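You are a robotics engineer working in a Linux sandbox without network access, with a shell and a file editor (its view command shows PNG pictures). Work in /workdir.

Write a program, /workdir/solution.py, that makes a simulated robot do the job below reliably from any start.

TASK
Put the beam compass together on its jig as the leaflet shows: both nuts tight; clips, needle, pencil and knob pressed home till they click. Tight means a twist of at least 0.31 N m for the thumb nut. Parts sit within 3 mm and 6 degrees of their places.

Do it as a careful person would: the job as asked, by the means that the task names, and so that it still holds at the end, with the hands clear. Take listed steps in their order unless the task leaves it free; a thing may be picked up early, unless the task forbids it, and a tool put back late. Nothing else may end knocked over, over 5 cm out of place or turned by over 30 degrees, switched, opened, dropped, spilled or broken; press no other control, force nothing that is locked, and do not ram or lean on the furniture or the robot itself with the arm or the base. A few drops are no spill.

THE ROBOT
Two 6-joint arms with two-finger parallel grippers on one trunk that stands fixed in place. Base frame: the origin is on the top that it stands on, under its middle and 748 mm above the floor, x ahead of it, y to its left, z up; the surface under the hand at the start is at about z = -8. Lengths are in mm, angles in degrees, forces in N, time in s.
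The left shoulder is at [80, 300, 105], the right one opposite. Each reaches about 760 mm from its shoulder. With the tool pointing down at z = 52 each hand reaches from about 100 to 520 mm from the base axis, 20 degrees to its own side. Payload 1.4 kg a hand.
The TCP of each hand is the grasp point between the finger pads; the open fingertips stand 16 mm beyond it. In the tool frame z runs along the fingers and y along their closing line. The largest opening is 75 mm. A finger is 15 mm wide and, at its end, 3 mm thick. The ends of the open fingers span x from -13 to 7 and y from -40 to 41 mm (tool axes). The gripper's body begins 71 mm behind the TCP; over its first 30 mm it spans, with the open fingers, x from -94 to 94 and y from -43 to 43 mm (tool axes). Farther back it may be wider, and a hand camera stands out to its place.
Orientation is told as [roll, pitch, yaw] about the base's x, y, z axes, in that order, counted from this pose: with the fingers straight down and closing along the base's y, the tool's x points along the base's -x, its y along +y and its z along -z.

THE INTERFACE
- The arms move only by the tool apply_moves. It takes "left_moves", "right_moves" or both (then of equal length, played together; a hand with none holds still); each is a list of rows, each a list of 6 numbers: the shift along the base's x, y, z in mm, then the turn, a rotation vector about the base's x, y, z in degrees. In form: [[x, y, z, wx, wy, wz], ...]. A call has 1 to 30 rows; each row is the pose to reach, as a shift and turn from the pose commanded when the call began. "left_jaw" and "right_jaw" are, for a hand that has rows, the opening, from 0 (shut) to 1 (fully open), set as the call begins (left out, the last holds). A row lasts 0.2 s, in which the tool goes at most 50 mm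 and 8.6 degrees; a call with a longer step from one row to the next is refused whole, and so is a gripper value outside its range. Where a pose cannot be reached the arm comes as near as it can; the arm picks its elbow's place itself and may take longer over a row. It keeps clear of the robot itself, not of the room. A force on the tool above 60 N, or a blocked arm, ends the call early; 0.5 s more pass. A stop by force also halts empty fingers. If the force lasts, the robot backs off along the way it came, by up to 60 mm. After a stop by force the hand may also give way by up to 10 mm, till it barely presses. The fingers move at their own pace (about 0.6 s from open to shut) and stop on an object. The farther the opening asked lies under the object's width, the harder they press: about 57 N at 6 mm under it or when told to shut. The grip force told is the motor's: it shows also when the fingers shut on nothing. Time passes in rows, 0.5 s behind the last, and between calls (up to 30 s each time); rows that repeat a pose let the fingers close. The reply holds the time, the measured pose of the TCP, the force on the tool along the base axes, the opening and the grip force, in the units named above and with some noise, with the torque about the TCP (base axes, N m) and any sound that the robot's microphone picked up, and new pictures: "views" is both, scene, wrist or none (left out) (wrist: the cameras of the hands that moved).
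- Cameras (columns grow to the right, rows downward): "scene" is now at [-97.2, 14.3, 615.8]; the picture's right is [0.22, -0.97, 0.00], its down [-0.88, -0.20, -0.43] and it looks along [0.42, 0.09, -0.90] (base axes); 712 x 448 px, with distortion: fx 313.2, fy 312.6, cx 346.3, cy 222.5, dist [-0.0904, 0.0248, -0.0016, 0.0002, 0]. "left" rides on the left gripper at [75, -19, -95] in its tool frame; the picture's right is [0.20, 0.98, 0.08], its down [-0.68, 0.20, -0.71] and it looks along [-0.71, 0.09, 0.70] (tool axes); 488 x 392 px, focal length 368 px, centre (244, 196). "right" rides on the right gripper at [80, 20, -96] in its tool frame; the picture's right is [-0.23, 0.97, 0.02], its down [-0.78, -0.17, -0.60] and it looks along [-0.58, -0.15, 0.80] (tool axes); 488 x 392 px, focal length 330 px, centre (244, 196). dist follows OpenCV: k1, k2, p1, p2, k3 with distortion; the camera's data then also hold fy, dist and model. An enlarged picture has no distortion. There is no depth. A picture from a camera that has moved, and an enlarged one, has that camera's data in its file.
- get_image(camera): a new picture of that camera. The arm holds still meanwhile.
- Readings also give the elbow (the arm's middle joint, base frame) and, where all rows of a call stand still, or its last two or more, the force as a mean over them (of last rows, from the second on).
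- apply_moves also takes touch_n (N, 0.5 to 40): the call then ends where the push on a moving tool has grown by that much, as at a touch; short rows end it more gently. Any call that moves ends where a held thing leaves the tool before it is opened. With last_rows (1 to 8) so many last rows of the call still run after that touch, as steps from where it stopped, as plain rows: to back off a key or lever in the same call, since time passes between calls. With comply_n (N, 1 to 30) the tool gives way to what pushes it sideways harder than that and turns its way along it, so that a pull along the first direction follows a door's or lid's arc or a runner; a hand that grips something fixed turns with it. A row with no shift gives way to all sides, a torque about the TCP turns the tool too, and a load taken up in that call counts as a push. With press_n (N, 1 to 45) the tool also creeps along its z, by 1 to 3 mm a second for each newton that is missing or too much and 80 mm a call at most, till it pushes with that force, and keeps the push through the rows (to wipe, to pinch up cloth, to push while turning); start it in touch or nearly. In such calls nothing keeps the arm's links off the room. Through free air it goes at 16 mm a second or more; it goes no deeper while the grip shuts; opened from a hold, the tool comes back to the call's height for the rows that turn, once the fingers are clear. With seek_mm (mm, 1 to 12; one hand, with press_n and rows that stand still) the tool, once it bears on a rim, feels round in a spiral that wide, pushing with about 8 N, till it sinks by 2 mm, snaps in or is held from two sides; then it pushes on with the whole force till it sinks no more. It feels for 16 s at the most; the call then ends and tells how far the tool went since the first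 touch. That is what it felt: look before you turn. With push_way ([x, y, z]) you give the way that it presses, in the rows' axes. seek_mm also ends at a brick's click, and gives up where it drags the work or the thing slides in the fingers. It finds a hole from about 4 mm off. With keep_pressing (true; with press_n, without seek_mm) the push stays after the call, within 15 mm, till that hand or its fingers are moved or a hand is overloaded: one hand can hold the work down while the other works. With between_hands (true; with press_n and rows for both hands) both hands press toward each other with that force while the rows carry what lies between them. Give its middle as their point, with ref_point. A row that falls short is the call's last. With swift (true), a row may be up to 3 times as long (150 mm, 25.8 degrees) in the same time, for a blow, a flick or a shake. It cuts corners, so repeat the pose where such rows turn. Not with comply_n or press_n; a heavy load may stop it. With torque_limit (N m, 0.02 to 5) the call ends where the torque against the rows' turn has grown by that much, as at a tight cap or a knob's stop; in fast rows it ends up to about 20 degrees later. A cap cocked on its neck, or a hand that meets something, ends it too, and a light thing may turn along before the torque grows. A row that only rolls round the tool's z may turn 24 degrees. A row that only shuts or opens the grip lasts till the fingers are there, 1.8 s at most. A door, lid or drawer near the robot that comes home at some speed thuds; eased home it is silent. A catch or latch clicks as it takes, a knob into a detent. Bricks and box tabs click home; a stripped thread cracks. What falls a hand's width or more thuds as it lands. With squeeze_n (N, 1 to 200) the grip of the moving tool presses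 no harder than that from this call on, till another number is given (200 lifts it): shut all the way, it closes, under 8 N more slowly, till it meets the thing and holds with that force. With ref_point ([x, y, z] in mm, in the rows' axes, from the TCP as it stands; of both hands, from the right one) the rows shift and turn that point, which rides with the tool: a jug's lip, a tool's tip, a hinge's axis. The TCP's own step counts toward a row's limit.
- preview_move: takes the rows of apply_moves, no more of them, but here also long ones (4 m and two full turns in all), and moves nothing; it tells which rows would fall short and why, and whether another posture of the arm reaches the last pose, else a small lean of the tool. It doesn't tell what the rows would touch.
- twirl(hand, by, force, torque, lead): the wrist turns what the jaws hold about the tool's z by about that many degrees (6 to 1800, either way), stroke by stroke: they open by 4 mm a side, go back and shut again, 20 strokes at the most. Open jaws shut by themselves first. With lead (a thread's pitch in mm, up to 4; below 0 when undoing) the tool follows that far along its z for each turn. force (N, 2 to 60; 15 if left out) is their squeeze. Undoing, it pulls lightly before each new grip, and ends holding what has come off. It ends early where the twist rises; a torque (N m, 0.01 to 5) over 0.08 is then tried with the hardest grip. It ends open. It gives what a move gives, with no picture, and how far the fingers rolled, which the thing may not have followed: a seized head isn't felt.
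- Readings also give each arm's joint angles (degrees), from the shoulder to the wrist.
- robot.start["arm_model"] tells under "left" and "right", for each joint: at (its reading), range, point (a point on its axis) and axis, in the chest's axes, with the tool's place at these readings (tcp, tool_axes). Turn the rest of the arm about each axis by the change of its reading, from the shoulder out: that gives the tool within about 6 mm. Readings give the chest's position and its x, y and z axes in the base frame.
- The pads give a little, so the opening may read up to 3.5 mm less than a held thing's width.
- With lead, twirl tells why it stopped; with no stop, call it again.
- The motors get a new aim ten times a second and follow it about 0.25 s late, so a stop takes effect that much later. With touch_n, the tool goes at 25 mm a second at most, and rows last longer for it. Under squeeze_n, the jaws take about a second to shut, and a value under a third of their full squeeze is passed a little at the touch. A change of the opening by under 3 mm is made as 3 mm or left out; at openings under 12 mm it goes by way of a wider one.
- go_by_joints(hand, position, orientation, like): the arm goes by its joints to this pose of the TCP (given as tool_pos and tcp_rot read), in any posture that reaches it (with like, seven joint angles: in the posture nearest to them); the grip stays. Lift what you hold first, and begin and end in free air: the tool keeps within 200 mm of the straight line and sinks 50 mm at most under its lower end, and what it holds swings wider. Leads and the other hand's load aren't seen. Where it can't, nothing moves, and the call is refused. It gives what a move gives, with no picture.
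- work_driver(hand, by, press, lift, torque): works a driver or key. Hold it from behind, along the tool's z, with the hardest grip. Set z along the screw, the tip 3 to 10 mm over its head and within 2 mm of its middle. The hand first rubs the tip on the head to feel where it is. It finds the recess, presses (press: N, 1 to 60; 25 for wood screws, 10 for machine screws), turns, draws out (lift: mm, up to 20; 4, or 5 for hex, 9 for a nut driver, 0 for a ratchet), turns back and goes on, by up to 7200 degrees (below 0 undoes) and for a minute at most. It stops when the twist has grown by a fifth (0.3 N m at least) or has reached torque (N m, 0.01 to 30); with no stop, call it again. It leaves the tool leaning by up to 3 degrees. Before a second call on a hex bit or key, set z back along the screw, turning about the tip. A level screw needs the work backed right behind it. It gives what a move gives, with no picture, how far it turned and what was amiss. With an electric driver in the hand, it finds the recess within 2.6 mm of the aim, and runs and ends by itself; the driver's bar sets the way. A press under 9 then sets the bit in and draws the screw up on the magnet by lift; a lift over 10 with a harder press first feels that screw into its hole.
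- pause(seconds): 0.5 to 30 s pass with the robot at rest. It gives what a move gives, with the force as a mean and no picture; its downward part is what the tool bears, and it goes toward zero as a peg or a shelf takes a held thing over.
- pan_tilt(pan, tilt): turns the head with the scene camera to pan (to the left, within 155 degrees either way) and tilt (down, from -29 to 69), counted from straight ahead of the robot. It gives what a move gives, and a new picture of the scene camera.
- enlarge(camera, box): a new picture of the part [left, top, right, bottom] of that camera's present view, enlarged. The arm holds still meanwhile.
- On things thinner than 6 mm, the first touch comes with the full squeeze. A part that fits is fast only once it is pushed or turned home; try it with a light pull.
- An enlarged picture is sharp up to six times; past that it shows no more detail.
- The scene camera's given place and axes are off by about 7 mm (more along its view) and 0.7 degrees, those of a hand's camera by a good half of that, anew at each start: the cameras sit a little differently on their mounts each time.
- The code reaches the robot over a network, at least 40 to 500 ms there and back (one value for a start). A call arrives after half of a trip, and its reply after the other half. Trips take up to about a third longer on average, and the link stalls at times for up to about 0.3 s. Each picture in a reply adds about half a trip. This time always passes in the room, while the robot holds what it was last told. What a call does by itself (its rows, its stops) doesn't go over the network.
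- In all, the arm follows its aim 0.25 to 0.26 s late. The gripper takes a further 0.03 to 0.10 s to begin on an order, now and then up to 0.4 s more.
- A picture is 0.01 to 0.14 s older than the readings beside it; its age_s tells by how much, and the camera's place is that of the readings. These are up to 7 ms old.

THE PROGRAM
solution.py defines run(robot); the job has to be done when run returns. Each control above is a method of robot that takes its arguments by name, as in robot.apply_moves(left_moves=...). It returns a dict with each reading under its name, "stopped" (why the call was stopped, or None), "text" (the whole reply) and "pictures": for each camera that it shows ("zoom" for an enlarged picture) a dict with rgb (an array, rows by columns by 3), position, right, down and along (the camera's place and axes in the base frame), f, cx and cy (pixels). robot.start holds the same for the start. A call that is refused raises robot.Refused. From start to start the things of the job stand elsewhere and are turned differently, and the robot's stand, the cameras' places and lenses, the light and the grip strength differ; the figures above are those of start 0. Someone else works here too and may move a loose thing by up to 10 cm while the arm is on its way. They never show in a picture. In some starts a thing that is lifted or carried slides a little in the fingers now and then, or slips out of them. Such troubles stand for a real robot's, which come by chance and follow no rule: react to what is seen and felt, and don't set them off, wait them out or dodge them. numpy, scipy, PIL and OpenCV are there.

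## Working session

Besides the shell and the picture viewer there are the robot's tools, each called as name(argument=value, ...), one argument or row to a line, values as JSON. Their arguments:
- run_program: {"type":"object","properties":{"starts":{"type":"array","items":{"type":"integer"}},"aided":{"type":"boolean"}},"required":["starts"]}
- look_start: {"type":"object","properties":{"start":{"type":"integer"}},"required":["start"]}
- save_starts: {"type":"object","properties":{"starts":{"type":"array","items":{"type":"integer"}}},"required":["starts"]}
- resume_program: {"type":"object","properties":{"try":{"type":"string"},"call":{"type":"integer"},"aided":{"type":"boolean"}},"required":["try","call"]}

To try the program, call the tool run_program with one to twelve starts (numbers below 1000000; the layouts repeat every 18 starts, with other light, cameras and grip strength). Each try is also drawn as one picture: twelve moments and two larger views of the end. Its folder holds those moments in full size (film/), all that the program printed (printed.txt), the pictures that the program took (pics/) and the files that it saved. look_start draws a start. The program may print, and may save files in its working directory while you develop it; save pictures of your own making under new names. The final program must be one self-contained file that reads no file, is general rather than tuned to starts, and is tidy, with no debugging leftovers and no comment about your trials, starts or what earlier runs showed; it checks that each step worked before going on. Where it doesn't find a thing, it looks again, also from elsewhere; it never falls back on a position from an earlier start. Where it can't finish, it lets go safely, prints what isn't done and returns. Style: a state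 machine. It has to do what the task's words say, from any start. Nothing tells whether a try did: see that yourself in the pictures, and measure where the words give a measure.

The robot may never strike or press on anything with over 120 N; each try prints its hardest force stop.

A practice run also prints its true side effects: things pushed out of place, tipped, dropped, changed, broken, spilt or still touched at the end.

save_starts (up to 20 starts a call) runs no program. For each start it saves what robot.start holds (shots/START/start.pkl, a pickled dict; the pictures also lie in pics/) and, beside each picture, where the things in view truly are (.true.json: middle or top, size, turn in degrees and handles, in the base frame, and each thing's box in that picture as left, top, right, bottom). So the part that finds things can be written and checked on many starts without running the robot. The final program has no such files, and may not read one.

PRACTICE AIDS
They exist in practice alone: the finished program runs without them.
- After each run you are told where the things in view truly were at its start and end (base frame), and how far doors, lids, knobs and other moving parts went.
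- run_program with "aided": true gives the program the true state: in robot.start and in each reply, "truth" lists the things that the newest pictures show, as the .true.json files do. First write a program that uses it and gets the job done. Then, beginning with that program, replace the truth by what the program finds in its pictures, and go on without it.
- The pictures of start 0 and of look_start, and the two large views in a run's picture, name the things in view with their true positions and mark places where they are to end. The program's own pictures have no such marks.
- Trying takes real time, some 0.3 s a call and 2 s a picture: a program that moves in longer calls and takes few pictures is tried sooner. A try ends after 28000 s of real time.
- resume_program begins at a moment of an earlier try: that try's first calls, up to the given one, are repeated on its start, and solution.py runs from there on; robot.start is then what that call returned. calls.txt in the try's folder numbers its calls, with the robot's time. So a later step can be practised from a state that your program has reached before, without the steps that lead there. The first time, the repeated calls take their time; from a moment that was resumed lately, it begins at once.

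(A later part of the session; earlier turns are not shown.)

View /workdir/tmp/a.png

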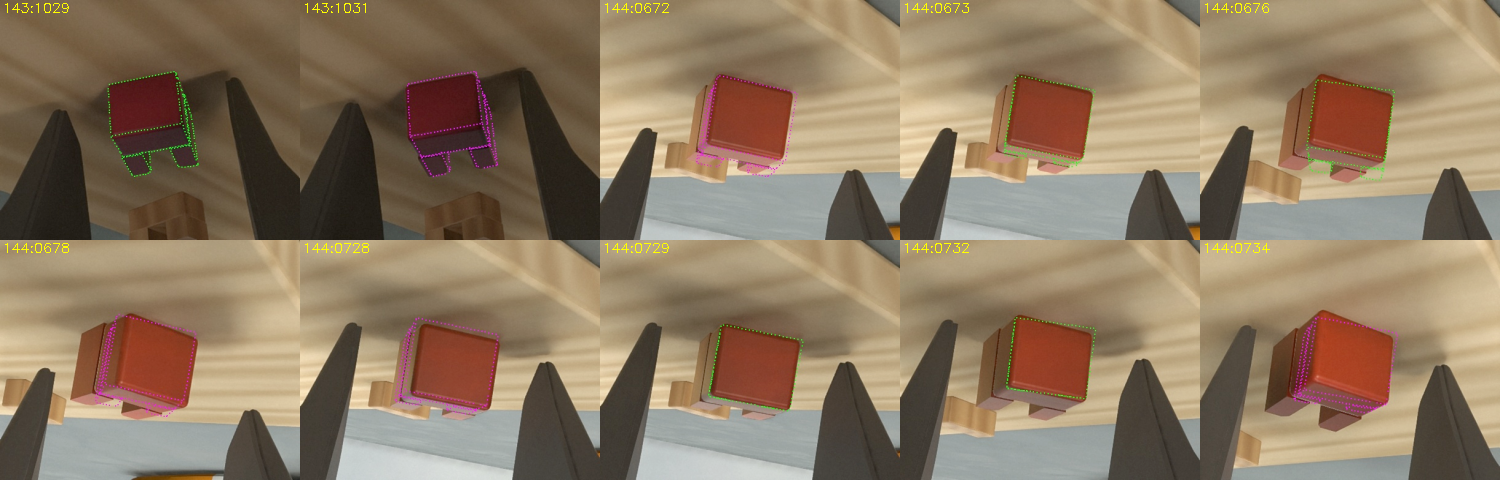

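```bash
cd /workdir && wc -l src/*.py && cat src/k_job.py
```

```text
   144 src/a_geometry.py
   129 src/b_shapes.py
   206 src/c_parts.py
   255 src/d_vision.py
   233 src/e_belief.py
   344 src/f_eyes.py
   366 src/g_arms.py
   276 src/h_planner.py
   126 src/i_assembly.py
   325 src/j_hands.py
   367 src/k_job.py
  2771 total


# --------------------------------------------------------------------------- the state machine

MOST_SETBACKS = 10
PRESSING_ROOM = Shape([box(45, 100, (80, 300), "paper")], spacing=100)
KIT = {"jig": JIG, "leaflet": LEAFLET, "beam board": BEAM_BOARD, "needle head": NEEDLE_HEAD, "pencil head": PENCIL_HEAD,
       "pencil": PENCIL, "needle": NEEDLE, "pad 1": PAD, "pad 2": PAD, "nut 1": NUT, "nut 2": NUT,
       "clip 1": CLIP, "clip 2": CLIP, "knob": KNOB, "beam": BEAM, "head board": HEAD_BOARD}
BOARD_SEATS = {BEAM: [(48, 0, 17.3)], **dict.fromkeys((NEEDLE, PENCIL), [(-47.3, -117.1, 12), (3.2, -117.1, 12)])}


class State(Enum):
    """Each state's value names the method of Job that does its work and returns the next state."""
    CLEAR_VIEW = "clear_view"
    CHOOSE_STEP = "choose_step"
    SURVEY = "survey"
    CALIBRATE = "calibrate"
    LOCATE = "locate"
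    APPROACH = "approach"
    PLAN = "plan"
    TAKE = "take"
    CARRY = "carry"
    SET_DOWN = "set_down"
    HAND_OVER = "hand_over"
    PUT_BACK = "put_back"
    INSERT = "insert"
    PLACE = "place"
    SCREW = "screw"
    BRACE = "brace"
    PRESS = "press"
    VERIFY = "verify"
    STAND_UP = "stand_up"
    RECOVER = "recover"
    INSPECT = "inspect"
    REPORT = "report"
    DONE = None


@dataclass
class Attempt:
    """What has happened so far in the present step."""
    setbacks: list = field(default_factory=list)
    refuted: list = field(default_factory=list)
    shunned: list = field(default_factory=list)
    stops: int = 0
    origin: np.ndarray = None
    second_chance: bool = False


class Job:
    def __init__(self, robot):
        self.link = Link(robot)
        self.things = {name: Thing(name, kind) for name, kind in KIT.items()}
        self.jig = self.things["jig"]
        self.belief = Belief(list(self.things.values()))
        self.eyes = Eyes(self.link, self.belief)
        self.finder = Finder(self.eyes, self.jig)
        self.room = Room(self.belief, self.eyes, self.jig)
        self.assembly = Assembly(self.things, self.belief, self.eyes)
        self.hands = {name: Hand(Arm(name, self.link, self.belief, self.room), self.eyes, self.assembly)
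                      for name in HANDS}
        self.state, self.todo, self.uncalibrated = State.CLEAR_VIEW, list(STEPS), list(HANDS)
        self.hand, self.move, self.attempt, self.upright = self.hands["left"], None, Attempt(), True

    @property
    def step(self):
        return (self.todo or STEPS[-1:])[0]

    @property
    def part(self):
        return self.things[self.step.part]

    def other(self, hand):
        return self.hands[HANDS[hand.name == "left"]]

    def run(self):
        while self.state is not State.DONE:
            try:
                self.state = getattr(self, self.state.value)()
            except Trouble as trouble:
                print(f"{self.state.name}: {trouble}")
                self.attempt.setbacks.append(trouble)
                self.state = State.RECOVER if len(self.attempt.setbacks) <= MOST_SETBACKS + 3 else State.REPORT

    def hands_near(self, point):
        return sorted(self.hands.values(), key=lambda hand: length(ARM_FOOT[hand.name] - point))

    def park_hands(self):
        for hand in self.hands.values():
            hand.park()

    def reachable(self, name, tool):
        other = self.other(self.hands[name])
        if not other.arm.held():
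            other.park()
        return self.hands[name].arm.reaches(tool)

    def seek(self, thing, camera="scene", cells=None, likely=()):
        """Searches for a thing: on its seats on the beam board, then outward from where it was last known."""
        board = self.things["beam board"]
        seats = BOARD_SEATS.get(thing.kind, []) if board.located else []
        likely = [*likely, *(self.belief.pose(board) @ frame(np.array(seat) * self.belief.scale, Z * 90) for seat in seats)]
        cells = cells or cells_near(thing.hint)[:9 if thing.kind.grips and len(self.attempt.setbacks) < 2 else None]
        return self.finder.find(camera, thing, cells, likely, self.attempt.refuted)

    def seek_by_hand(self, thing, likely=()):
        """Searches with the hands' cameras, which see behind what stands in the scene camera's way."""
        for cell in [thing.hint * (1, 1, 0), *cells_near(thing.hint)[:6]]:
            for hand in self.hands_near(cell):
                self.other(hand).park()
                self.finder.tiles.clear()
                if hand.view(cell, 330) and self.seek(thing, hand.name, [cell], likely):
                    return True
        return False

    def confirm_from_afar(self, spot, pose):
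        for hand in self.hands_near(spot):
            self.other(hand).park()
            if hand.view(spot, 220) and self.finder.confirm(hand.name, self.part, pose):
                self.hand = hand
                return True
        return False

    def adopt(self, move):
        if move is None:
            raise Unreachable(self.part)
        self.move, self.hand = move, self.hands[move.hand]

    def next_move(self, leeway, giver=None):
        planner = Planner(self.room, self.part, self.step.lift, self.attempt.shunned)
        return planner.first_move(self.assembly.seat(self.step), self.step.fastening == "screw", leeway,
                                  self.attempt.stops, self.reachable, giver)

    def clear_view(self):
        for hand in self.hands.values():
            hand.arm.relax()
            hand.arm.follow([hand.arm.raised(hand.arm.joints, 150), PARKED[hand.name]], 30)
        return State.CHOOSE_STEP

    def choose_step(self):
        if len(self.attempt.setbacks) > MOST_SETBACKS:
            self.park_hands()
            return State.REPORT
        if not self.jig.located:
            return State.SURVEY
        if self.uncalibrated:
            return State.CALIBRATE
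        if not self.upright:
            return State.STAND_UP
        return State.LOCATE if self.todo else State.INSPECT

    def survey(self):
        """Finds the jig and everything around it."""
        self.park_hands()
        self.finder.tiles.clear()
        self.eyes.turn_head(self.jig.hint)
        self.eyes.balance("scene")
        if not (self.seek(self.jig) or self.seek_by_hand(self.jig)):
            raise Trouble("the jig was not found")
        leaflet = self.things["leaflet"]
        behind = self.belief.pose(self.jig) @ LEAFLET.resting(LEAFLET.rests[0][0], 0, 275 * Y, 1)
        self.belief.put(leaflet, behind, spread((40, 40, 3), (0.5, 0.5, 5)))
        self.eyes.look("scene", [leaflet], border=40)
        for thing in self.things.values():
            if not thing.located:
                side = -1 if re.search("head|pad|nut", thing.name) else 1
                thing.hint = carry(self.belief.pose(self.jig), 250 * side * X)
                (self.finder.trace_board if thing.name == "head board" else self.seek)(thing)
        return State.CHOOSE_STEP

    def calibrate(self):
        self.park_hands()
        self.hands[self.uncalibrated[0]].calibrate()
        self.uncalibrated.pop(0)
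        return State.CHOOSE_STEP

    def locate(self):
        """Makes sure of the jig's place and the part's, and after a setback of the boards' too."""
        boards = [thing for thing in self.belief.located() if thing.kind.fittings and self.attempt.setbacks]
        for thing in (self.jig, *boards, self.part):
            if thing.located and self.eyes.look("scene", [thing], border=30) == [False]:
                self.belief.lose(thing)
        if not all(thing.located for thing in (self.jig, *boards)):
            return State.SURVEY
        if not self.part.located:
            self.park_hands()
            self.finder.tiles.clear()
            likely = [self.assembly.seat(self.step) @ frame(Z * self.step.rest)] if self.attempt.origin is not None else []
            if not (self.seek(self.part, likely=likely) or self.seek_by_hand(self.part, likely)):
                self.attempt.refuted.clear()
                raise Trouble(f"the {self.part.name} was not found")
        return State.APPROACH

    def approach(self):
        """Takes a close look at the part, which a former try may have left on its seat."""
        move, spot = self.next_move(leeway=15), self.eyes.corners(self.part).mean(axis=0)
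        pose = self.belief.pose(self.part)
        if move:
            self.adopt(move)
            self.hand.approach(self.part, move)
        if not (move and self.hand.sees(self.part) and self.finder.confirm(self.hand.name, self.part, pose)
                or self.confirm_from_afar(spot, pose)):
            self.belief.lose(self.part)
            self.attempt.refuted.append(spot)
            raise Trouble(f"the {self.part.name} is not where it was")
        if self.assembly.entered(self.step) and self.step.fastening == "press":
            return State.VERIFY
        if self.assembly.seated(self.step) and self.step.fastening == "place":
            return State.VERIFY
        self.finder.settle(self.part)
        return State.PLAN

    def plan(self):
        self.adopt(self.next_move(leeway=2 + len(self.attempt.setbacks)))
        return State.CARRY if self.part.carrier in HANDS else State.TAKE

    def take(self):
        self.hand.grip(self.part, self.move)
        if self.assembly.entered(self.step) and self.step.fastening == "screw":
            return State.SCREW
        tool = self.hand.arm.pose
        self.attempt.origin = moved(tool, (self.belief.pose(self.part) - tool)[:3, 3] * (1, 1, 0))
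        self.attempt.second_chance = True
        self.hand.lift(self.part, self.step.lift)
        return State.PLAN

    def carry(self):
        self.hand.hover(moved(self.move.target, Z * self.step.lift) @ inverse(self.part.pose), 25)
        self.hand.inspect_grip(self.part)
        return State(self.move.ending)

    def set_down(self):
        self.hand.set_down(self.part, self.move)
        self.attempt.stops += 1
        if self.attempt.stops > 3:
            raise Trouble(f"the {self.step.part} was set down too often")
        return State.CHOOSE_STEP

    def hand_over(self):
        giver = self.hand
        self.attempt.stops += 1
        self.adopt(self.next_move(leeway=0.1, giver=giver.name))
        self.hand.grip(self.part, self.move)
        if not self.hand.holds():
            raise Trouble(f"the {self.hand.name} hand missed the {self.step.part}")
        giver.let_go(self.part, 50, self.hand.name)
        self.hand.lift(self.part, 10)
        return State.PLAN

    def put_back(self):
        """Brings the part back to its spot, with the tool as high and as turned as when it took it."""
        pose = self.attempt.origin @ self.part.pose
        self.move.target = self.move.place = moved(pose, (self.attempt.origin - pose)[:3, 3] * (1, 1, 0))
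        self.hand.hover(moved(self.move.target, Z * self.step.lift) @ inverse(self.part.pose), 25)
        return State.SET_DOWN

    def insert(self):
        """After a setback the other hand's camera watches too, and the hand feels around for longer."""
        self.link.clicked, helper = False, self.other(self.hand)
        if self.attempt.setbacks and helper.view(self.assembly.nose(self.step), 240):
            self.hand.insert(self.step, [helper.name], (0, 0, Y, -Y, X, -X, Z, -Z))
            helper.park()
        else:
            self.hand.insert(self.step, [], (0, 0, Y, -Y))
        return State.SCREW if self.step.fastening == "screw" else State.PLACE

    def place(self):
        self.hand.lower(self.step)
        self.hand.let_go(self.part, self.move.standoff, self.jig)
        return State.VERIFY

    def screw(self):
        self.hand.screw(self.step)
        return State.VERIFY

    def brace(self):
        """The far hand takes hold of the beam."""
        presser, beam = self.hands[self.step.presser], self.things["beam"]
        presser.park()
        self.upright = False
        kept_free = PRESSING_ROOM, self.assembly.seat(self.step) @ frame(Z * self.part.kind.grips[0][0][2]), 1
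        self.adopt(Planner(self.room, beam).pushing_grips(self.other(presser).name, [kept_free])[0])
        self.hand.grip(beam, self.move)
        return State.PRESS

    def press(self):
        helper, arm = self.hand, self.other(self.hand).arm
        neighbours = [(shape, pose, 1) for shape, pose in self.eyes.body(helper.name)]
        moves = Planner(self.room, self.part, 0, self.attempt.shunned).pushing_grips(arm.hand, neighbours)
        self.adopt(next((move for force, extra in ((36, 3), (26, 12)) for move in moves if move.cost < moves[0].cost + extra
                         and arm.can_push(self.belief.pose(self.part) @ move.tool, move.standoff, force)), moves[0]))
        self.hand.grip(self.part, self.move)
        self.hand.press(self.step, helper)
        self.hand.let_go(self.part, self.move.standoff, self.jig)
        helper.let_go(self.things["beam"], 25, self.jig)
        if not self.link.clicked:
            raise Trouble(f"the {self.step.part} did not click")
        return State.VERIFY

    def verify(self):
        """A pressed part is home once it has clicked; any other has to be seen on its seat."""
        step = self.step
        pressed = step.fastening == "press" and self.link.clicked
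        unpressed = step.fastening == "press" and not pressed
        self.assembly.unsettle()
        self.assembly.expect(step, step.rest * unpressed)
        if self.assembly.watch(step, self.hand.name, "scene") is False and not pressed:
            raise Missing(self.part)
        if unpressed:
            return State.BRACE
        if not (pressed or self.assembly.seated(step)):
            raise Trouble(f"the {step.part} does not sit well")
        self.todo.pop(0)
        self.attempt, self.link.clicked = Attempt(), False
        return State.CHOOSE_STEP

    def stand_up(self):
        """With its points in front the compass tips easily. Where it has, a hand stands it up again."""
        self.park_hands()
        self.upright = not self.assembly.tipped()
        if not self.upright:
            self.attempt.setbacks.append(Trouble("the compass has tipped"))
            for step in STEPS[:len(STEPS) - len(self.todo)]:
                self.assembly.expect(step)
            beam, hand = self.things["beam"], HANDS[len(self.attempt.setbacks) % 2]
            self.adopt(Planner(self.room, beam).pushing_grips(hand, spares=(32, 24))[0])
            self.hand.stand_up(beam, self.move)
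        return State.CHOOSE_STEP

    def recover(self):
        """Frees the hands from the work, and goes on from what is still in them."""
        trouble = self.attempt.setbacks[-1]
        if len(self.attempt.setbacks) > 1 or not isinstance(trouble, Missing):
            self.attempt.shunned.append((self.hand.name, self.hand.arm.joints))
        for hand in [each for each in (self.hand, self.other(self.hand)) if not each.withdraw(self.step.lift)]:
            if not hand.withdraw(self.step.lift):
                raise Trouble(f"the {hand.name} hand does not come free")
        if self.part.located and self.part.carrier in HANDS:
            self.hand = self.hands[self.part.carrier]
            hopeful, self.attempt.second_chance = self.attempt.second_chance and not isinstance(trouble, Missing), False
            return State.PLAN if hopeful and len(self.attempt.setbacks) <= MOST_SETBACKS else State.PUT_BACK
        if isinstance(trouble, Missing) and trouble.thing is self.part and self.part.located:
            if isinstance(trouble, Unreachable):
                self.attempt.refuted.append(self.eyes.corners(self.part).mean(axis=0))
            self.belief.lose(self.part)
        return State.CHOOSE_STEP

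    def inspect(self):
        """Looks the finished compass over, with each hand's camera in turn."""
        for hand in self.hands.values():
            self.other(hand).park()
            if hand.view(self.assembly.seat(STEPS[2])[:3, 3], 300):
                self.assembly.unsettle()
                for step in STEPS:
                    self.assembly.watch(step, hand.name)
        self.park_hands()
        self.todo = [step for step in STEPS if not self.assembly.seated(step, 2)]
        return State.REPORT

    def report(self):
        print("Not done: " + ", ".join(step.part for step in self.todo) if self.todo else "The compass is assembled.")
        return State.DONE


def run(robot):
    Job(robot).run()
```

```bash
cd /workdir && cat src/j_hands.py
```

```text
# --------------------------------------------------------------------------- handling

TIGHT_TORQUE = 0.7  # N m as read, which includes the wrist's friction
SEATED_TORQUE = 0.2
FULL_SQUEEZE, LIGHT_SQUEEZE = 200, 20


def tolerance(axes, shifts, turns):
    return np.kron(np.eye(2), axes[:3, :3]) @ np.sqrt(spread(shifts, turns))


class Hand:
    """What one arm can do, guided by its camera."""

    def __init__(self, arm, eyes, assembly):
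        self.arm, self.eyes, self.assembly = arm, eyes, assembly
        self.name, self.link, self.belief, self.room = arm.hand, arm.link, arm.belief, arm.room

    @property
    def parked(self):
        return np.abs(self.arm.joints - PARKED[self.name]).max() < 5

    def park(self):
        if not self.parked:
            self.arm.travel(PARKED[self.name])

    def withdraw(self, lift):
        """Ends every push, and lifts what the hand carries or else lets go and parks. False where that fails."""
        arm = self.arm
        try:
            arm.relax()
            if arm.held() and self.holds():
                arm.slide(moved(arm.pose, Z * lift), 6)
                return True
            for thing in arm.held():
                self.belief.lose(thing)
            if not self.parked:
                arm.set_jaw(arm.opening + 11 * self.holds())
                arm.slide(arm.pose @ frame(-Z * 30), 6)
                self.park()
        except Trouble:
            return False
        return True

    def hover(self, tool, height, opening=None):
        """Goes to a place over a tool pose, higher than asked if there is no room."""
        joints = self.belief.joints_to_reach(self.name, tool)[0]
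        places = [self.arm.raised(joints, height + more) for more in (0, 25, 50, 80)]
        self.arm.travel(places[np.minimum(self.arm.gaps(places, opening), 4).argmax()], opening)

    def sees(self, thing):
        middle = self.eyes.corners(thing).mean(axis=0)
        return self.room.sight(self.name, self.arm.joints, middle, self.room.obstacles(self.name, [thing]))[0] > 6

    def viewpoints(self, point, distance):
        """Joint angles, well clear of everything, at which the camera sees a point from that distance."""
        turns = [rotation(Z * yaw) @ rotation((roll, pitch, 0)) @ FINGERS_DOWN
                 for yaw in range(-180, 180, 20) for pitch in (-20, 0, 20, 40, 55) for roll in (-25, 0, 25)]
        ahead = carry(self.eyes.mount[self.name], unit((0, -0.15, 1)) * distance)
        tools = np.array([frame(point - turn @ ahead, turn) for turn in turns])
        joints, margins = self.belief.joints_to_reach(self.name, tools)
        joints = thinned(joints[(margins > 8) & (np.abs(joints[:, 0]) < 75)], 60)
        if len(joints):
            probes = self.room.hand_probes(self.name, WIDEST_OPENING)
            joints = joints[self.room.gaps(self.name, joints, probes, self.room.obstacles(self.name), 46) > 45]
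        return joints

    def view(self, point, distance):
        """Turns the camera to a point, if the arm can, and by choice along a free line of sight."""
        views = self.viewpoints(point, distance)
        if len(views):
            free = self.room.sight(self.name, views, point, self.room.obstacles(self.name))
            self.arm.travel(views[(np.linalg.norm(views - PARKED[self.name], axis=1) - 10 * free).argmin()], WIDEST_OPENING)
        return len(views) > 0

    def calibrate(self):
        """Shows the jig to the camera in postures that differ as much as may be."""
        arm, jig = self.arm, self.assembly.jig
        self.belief.forget_errors(self.name)
        views = np.vstack([self.viewpoints(carry(self.belief.pose(jig), 50 * Z), distance) for distance in (280, 380)])
        seen, verdicts = [arm.joints], []
        for count in range(min(7, len(views))):
            apart = np.linalg.norm(views[:, None] - np.array(seen), axis=2).min(axis=1)
            seen.append(views[apart.argmax() if count else apart.argmin()])
            arm.travel(seen[-1], 40 if count == 0 else WIDEST_OPENING)
            if count == 0:
                self.eyes.balance(self.name)
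                self.eyes.look_at_fingers(self.name)
                arm.set_jaw(WIDEST_OPENING)
            for _ in range(1 + (count < 2)):
                self.belief.doubt_errors(self.name, 0.25 * (count < 3))
                verdicts += self.eyes.look(self.name, [jig], border=40)
        if verdicts[-5:].count(False) > 1:
            raise Trouble(f"the {self.name} camera does not see the jig as it should")

    def aim(self, look, miss, allowed, tries, farthest=np.inf):
        """Looks and corrects by turns until the miss, a step and the point that it is about, is small enough.

        It leaves off where the hand is held up, rather than push on. Gives the last miss as a share of what is allowed."""
        last, futile = np.zeros(3), 0
        for count in range(tries + 1):
            look()
            step, point = miss()
            share = np.abs(np.linalg.solve(allowed, step)).max()
            last, futile = step[:3], (futile + 1) * (step[:3] @ last > 0.75 * last @ last > 4)
            if share < 1 or count == tries or futile > 2 or length(last) > farthest:
                return share
            self.arm.correct(step, point, allowed)

    def aim_tips(self, look, goal, shifts, turns, worst=2.5, farthest=np.inf):
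        def miss():
            tips = self.arm.pose @ frame(Z * FINGERTIP)
            return step_between(tips, goal() @ frame(Z * FINGERTIP)), tips[:3, 3]

        if self.aim(look, miss, tolerance(self.arm.pose, shifts, turns), 7, farthest) > worst:
            raise Trouble(f"the {self.name} hand does not get into place")

    def holds(self):
        return self.arm.opening > 2 and self.link.reading[f"{self.name}_gripper_force"] > 8

    def square(self, thing):
        """Supposes that the jaws have turned a thing flat against themselves, as surely as their opening fits that."""
        point, axis, width, _ = max(thing.kind.grips, key=lambda grip: abs(thing.pose[1, :3] @ grip[1]))
        pinch, across = frame(np.array(point) * self.belief.scale), thing.pose[:3, :3] @ axis
        pose = moved(thing.pose @ pinch, turn=turn_onto(across, Y * across[1]))
        misfit = max(abs(self.arm.opening + 0.8 - width * self.belief.scale) - 0.6, 0)
        doubt = spread((1, 0.4, 1), (0.4, 1.5, 0.4)) + min(misfit, 1) * spread(1.5, 10)
        self.belief.put(thing, moved(pose, -Y * pose[1, 3]) @ inverse(pinch), doubt, self.name)

    def inspect_grip(self, thing):
        """Sees how the thing sits in the fingers, where it may have slid."""
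        for shift, turn in ((1, 1.5), (4, 12)):
            self.belief.stir(thing, shift, turn)
            if self.holds() and self.eyes.look(self.name, [thing]) != [False]:
                return
        raise Missing(thing)

    def look_around(self, thing):
        corners = self.eyes.corners(thing)
        around = [other for other in self.belief.located() if other is not thing and other.kind.shape.clearance(
            carry(inverse(self.belief.pose(other)), corners)).min() < 70]
        for other in around:
            if other.carrier is None and other.kind is not JIG:
                self.belief.stir(other, 1.5, 0.3)
        if around:
            self.eyes.look(self.name, around, corners, 90)

    def approach(self, thing, move):
        """Hovers over a thing and looks at what lies around it."""
        self.arm.relax()
        self.hover(self.belief.pose(thing) @ move.tool @ frame(-Z * move.standoff), 45, max(move.opening, 50))
        self.look_around(thing)

    def grip(self, thing, move):
        def goal(back):
            return self.belief.pose(thing) @ move.tool @ frame(-Z * back)

        def look():
            if self.eyes.misses(self.name, thing):
                raise Missing(thing)
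            if self.belief.joints_to_reach(self.name, goal(0))[1] < 0:
                raise Trouble(f"the {self.name} hand cannot take the {thing.name} that way")

        if length(step_between(self.arm.pose, goal(move.standoff)) - 45 * np.eye(6)[2]) > 20:
            self.approach(thing, move)
            look()
        self.arm.slide(goal(move.standoff), 8, opening=move.opening)
        self.aim_tips(look, lambda: goal(move.standoff), (2, (move.opening - move.width) / 8, 2), 1.5)
        self.arm.slide(goal(0), 4)
        self.aim_tips(look, lambda: goal(0), (1.2, 1.5, 1), 1.5, worst=4, farthest=9)
        self.arm.set_jaw(0, squeeze_n=FULL_SQUEEZE)

    def lift(self, thing, height):
        self.belief.hand_over(thing, self.name)
        if thing.kind.flat:
            self.square(thing)
        self.arm.slide(moved(self.arm.pose, Z * height), 6)
        self.inspect_grip(thing)

    def let_go(self, thing, standoff, carrier):
        self.arm.set_jaw(self.arm.opening + 11)
        self.belief.hand_over(thing, carrier)
        self.arm.slide(self.arm.pose @ frame(-Z * standoff), 6)

    def set_down(self, thing, move):
        def goal(height):
            return moved(move.target, Z * height) @ inverse(thing.pose)

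        self.look_around(thing)
        self.arm.slide(goal(6), 6)
        self.aim_tips(lambda: self.look_around(thing), lambda: goal(5), (3, 3, 2.5), 2, worst=5, farthest=12)
        spot = self.belief.pose(thing)[:3, 3]
        self.arm.dip(spot, spot[2] - move.target[2, 3] + 1.5)
        self.let_go(thing, move.standoff, None)
        self.belief.put(thing, moved(move.place, (self.belief.pose(thing) - move.target)[:3, 3]), spread(3, 5))
        self.eyes.look(self.name, [thing])

    def insert(self, step, witnesses, ways):
        """Aims the held part just over its seat's mouth, a little aside in each of these ways, and dips it until it sinks."""
        arm, assembly = self.arm, self.assembly
        top, entry = step.depth * self.belief.scale, np.clip(step.entry, 3, 7)
        entered = top - min(0.35 * step.entry, 4.5)

        def look():
            if assembly.watch(step, self.name, *witnesses) is False:
                self.inspect_grip(assembly.things[step.part])

        def miss():
            nose, away = assembly.nose(step), np.r_[aside[:2], top, 0, 0, aside[2]] - assembly.offset(step)
            return np.kron(np.eye(2), assembly.seat(step)[:3, :3]) @ away - 4 * arm.lowering(nose), nose

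        assembly.watch(step, self.name, "scene")
        arm.slide(assembly.tool_for(step, top + 6), 5)
        for way in ways:
            aside = 1.3 * np.multiply(way, (*step.play[:2], min(step.play[4], 1.5)))
            assembly.watch(step, "scene")
            allowed = tolerance(assembly.seat(step), (*step.play[:2], 1), step.play[2:])
            allowed[:, 2] = 2 * arm.lowering(assembly.nose(step))
            if self.aim(look, miss, allowed, 14) > 1 and length(miss()[0][:3]) > 3.5:
                raise Trouble(f"the {step.part} does not get over its seat")
            for beyond in (1, 3):
                arm.dip(assembly.nose(step), assembly.height(step) - top + entry + beyond)
                assembly.unsettle()
                self.belief.stir(assembly.things[step.part], 0.3, 0.5)
                look()
                if assembly.height(step) < entered:
                    return
            arm.dip(assembly.nose(step), -4.5)
        raise Trouble(f"the {step.part} does not enter")

    def lower(self, step):
        """Lets the entered part down as far as it goes without force. Where it sticks, the hand leans on it and stirs."""
        for beyond in (-1, 3, 6, 8, 10):
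            goal = self.assembly.tool_for(step, step.rest - beyond)
            self.arm.slide(goal, 4, free=False)
            if beyond > 3:
                self.arm.circle(goal, 0.6 * beyond)
            self.belief.stir(self.assembly.things[step.part], 0.5, 0.5)
            self.assembly.unsettle()
            self.assembly.watch(step, self.name)
            slack = max(3.5, beyond * step.entry / 20 * (step.fastening == "press"))
            if self.assembly.height(step) < step.rest + (1.8 if step.base == "beam" and beyond < 8 else slack):
                return
        raise Trouble(f"the {step.part} sticks on its way down")

    def ring(self, step, height, grip):
        """Joint angles, clockwise, along the longest turn that the hand can make with this grip on the nut."""
        nut = self.assembly.seat(step) @ frame(Z * height)
        poses = np.array([nut @ frame(turn=Z * yaw) @ grip for yaw in range(360, -360, -3)])
        joints, margins = self.belief.joints_to_reach(self.name, poses)
        return max((run[1:] for run in np.split(joints, np.flatnonzero(margins < 2))), key=len)

    def wind(self, step, grip):
        """Turns the held nut as far as the wrist goes. True once it is tight."""
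        def ahead():
            ring = self.ring(step, max(self.assembly.height(step) - 1.5, -0.3), grip)
            return ring[ring[:, 5] < self.arm.joints[5] - 2]

        with contextlib.suppress(Stopped):
            while len(ahead()) > 2 and self.link.moment(self.name)[2] < SEATED_TORQUE:
                self.arm.follow(ahead()[:40], 33, free=False, squeeze_n=LIGHT_SQUEEZE, torque_limit=SEATED_TORQUE)
        for joints in ahead()[:15]:
            self.arm.play([joints] * 2, squeeze_n=FULL_SQUEEZE)
            if self.link.moment(self.name)[2] > TIGHT_TORQUE:
                self.arm.set_jaw(0)
                return True
        return False

    def screw(self, step):
        """Screws the nut down, stroke by stroke, until it is tight on its seat."""
        arm, assembly = self.arm, self.assembly
        grip = inverse(nearest_twin(NUT, self.belief.pose(assembly.things[step.part]), frame(), self.belief.scale)) @ arm.pose
        regrips = [frame(3.5 * Z, rotation(-Y * lean) @ FINGERS_DOWN) @ frame(-Z * FINGERTIP) for lean in range(0, 25, 4)]
        regrip = max(regrips, key=lambda each: min(len(self.ring(step, step.depth + 4, each)), 60))
        for _ in range(40):
            height, start = assembly.height(step), arm.joints[5]
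            assembly.expect(step, height)
            tight, grip = self.wind(step, grip), regrip
            assembly.unsettle()
            assembly.expect(step, max(height - (start - arm.joints[5]) / 240, 0))
            arm.set_jaw(56)
            if assembly.watch(step, self.name) is False:
                raise Missing(assembly.things[step.part])
            if tight and assembly.height(step) < 1.5:
                arm.slide(moved(arm.pose, Z * 22), 6)
                return
            ring = self.ring(step, assembly.height(step) + 1, grip)
            arm.follow(np.vstack([ring[ring[:, 5] > arm.joints[5]][::-1], ring[0]]), 45)
            goal = moved(self.belief.frames(self.name, ring[0])[6], -Z)
            self.aim_tips(lambda: assembly.watch(step, self.name), lambda: goal, (1.2, 2, 1.2), (2, 2, 10))
            arm.set_jaw(0, squeeze_n=LIGHT_SQUEEZE)
            arm.set_jaw(0)
        raise Trouble(f"the {step.part} does not get tight")

    def stand_up(self, beam, move):
        """Shuts the jaws where the beam belongs, which draws a tipped compass upright, and presses it onto the jig."""
        def goal(back):
            return self.belief.pose(beam) @ move.tool @ frame(-Z * back)

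        self.hover(goal(move.standoff), 45, move.opening)
        for back in (move.standoff, 0):
            self.arm.slide(goal(back), 5)
            self.aim_tips(lambda: self.eyes.look(self.name, [self.assembly.jig]), lambda: goal(back), 1.5, 1.5, worst=4)
        self.arm.set_jaw(0, squeeze_n=FULL_SQUEEZE)
        for force in (10, 0):
            self.arm.push(self.arm.motors, -force * Z)
        self.let_go(beam, move.standoff, self.assembly.jig)

    def press(self, step, helper):
        """Pushes the gripped part down ever harder until it clicks, while the helper keeps the beam from tipping."""
        across, up = self.belief.pose(self.assembly.jig)[:3, 1:3].T
        along, start, braced = np.cross(across, up), self.arm.pose, helper.arm.motors
        wrist = helper.arm.windup(braced)[:, 3:]
        for force in range(6, 49, 3):
            brace = 0.3 * force * across * (step.base != "beam") - (10 + 0.5 * force) * up
            easing = -(along @ wrist) @ (brace @ wrist) / length(along @ wrist) ** 2
            helper.arm.push(braced, brace + along * np.clip(easing, -10, 10))
            joints = self.belief.joints_to_reach(self.name, moved(start, Z * (self.arm.pose - start)[2, 3]))[0]
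            self.arm.push(joints, -force * up)
            if self.link.clicked:
                break
        for arm in (self.arm, helper.arm):
            arm.push(arm.motors, np.zeros(3))
```

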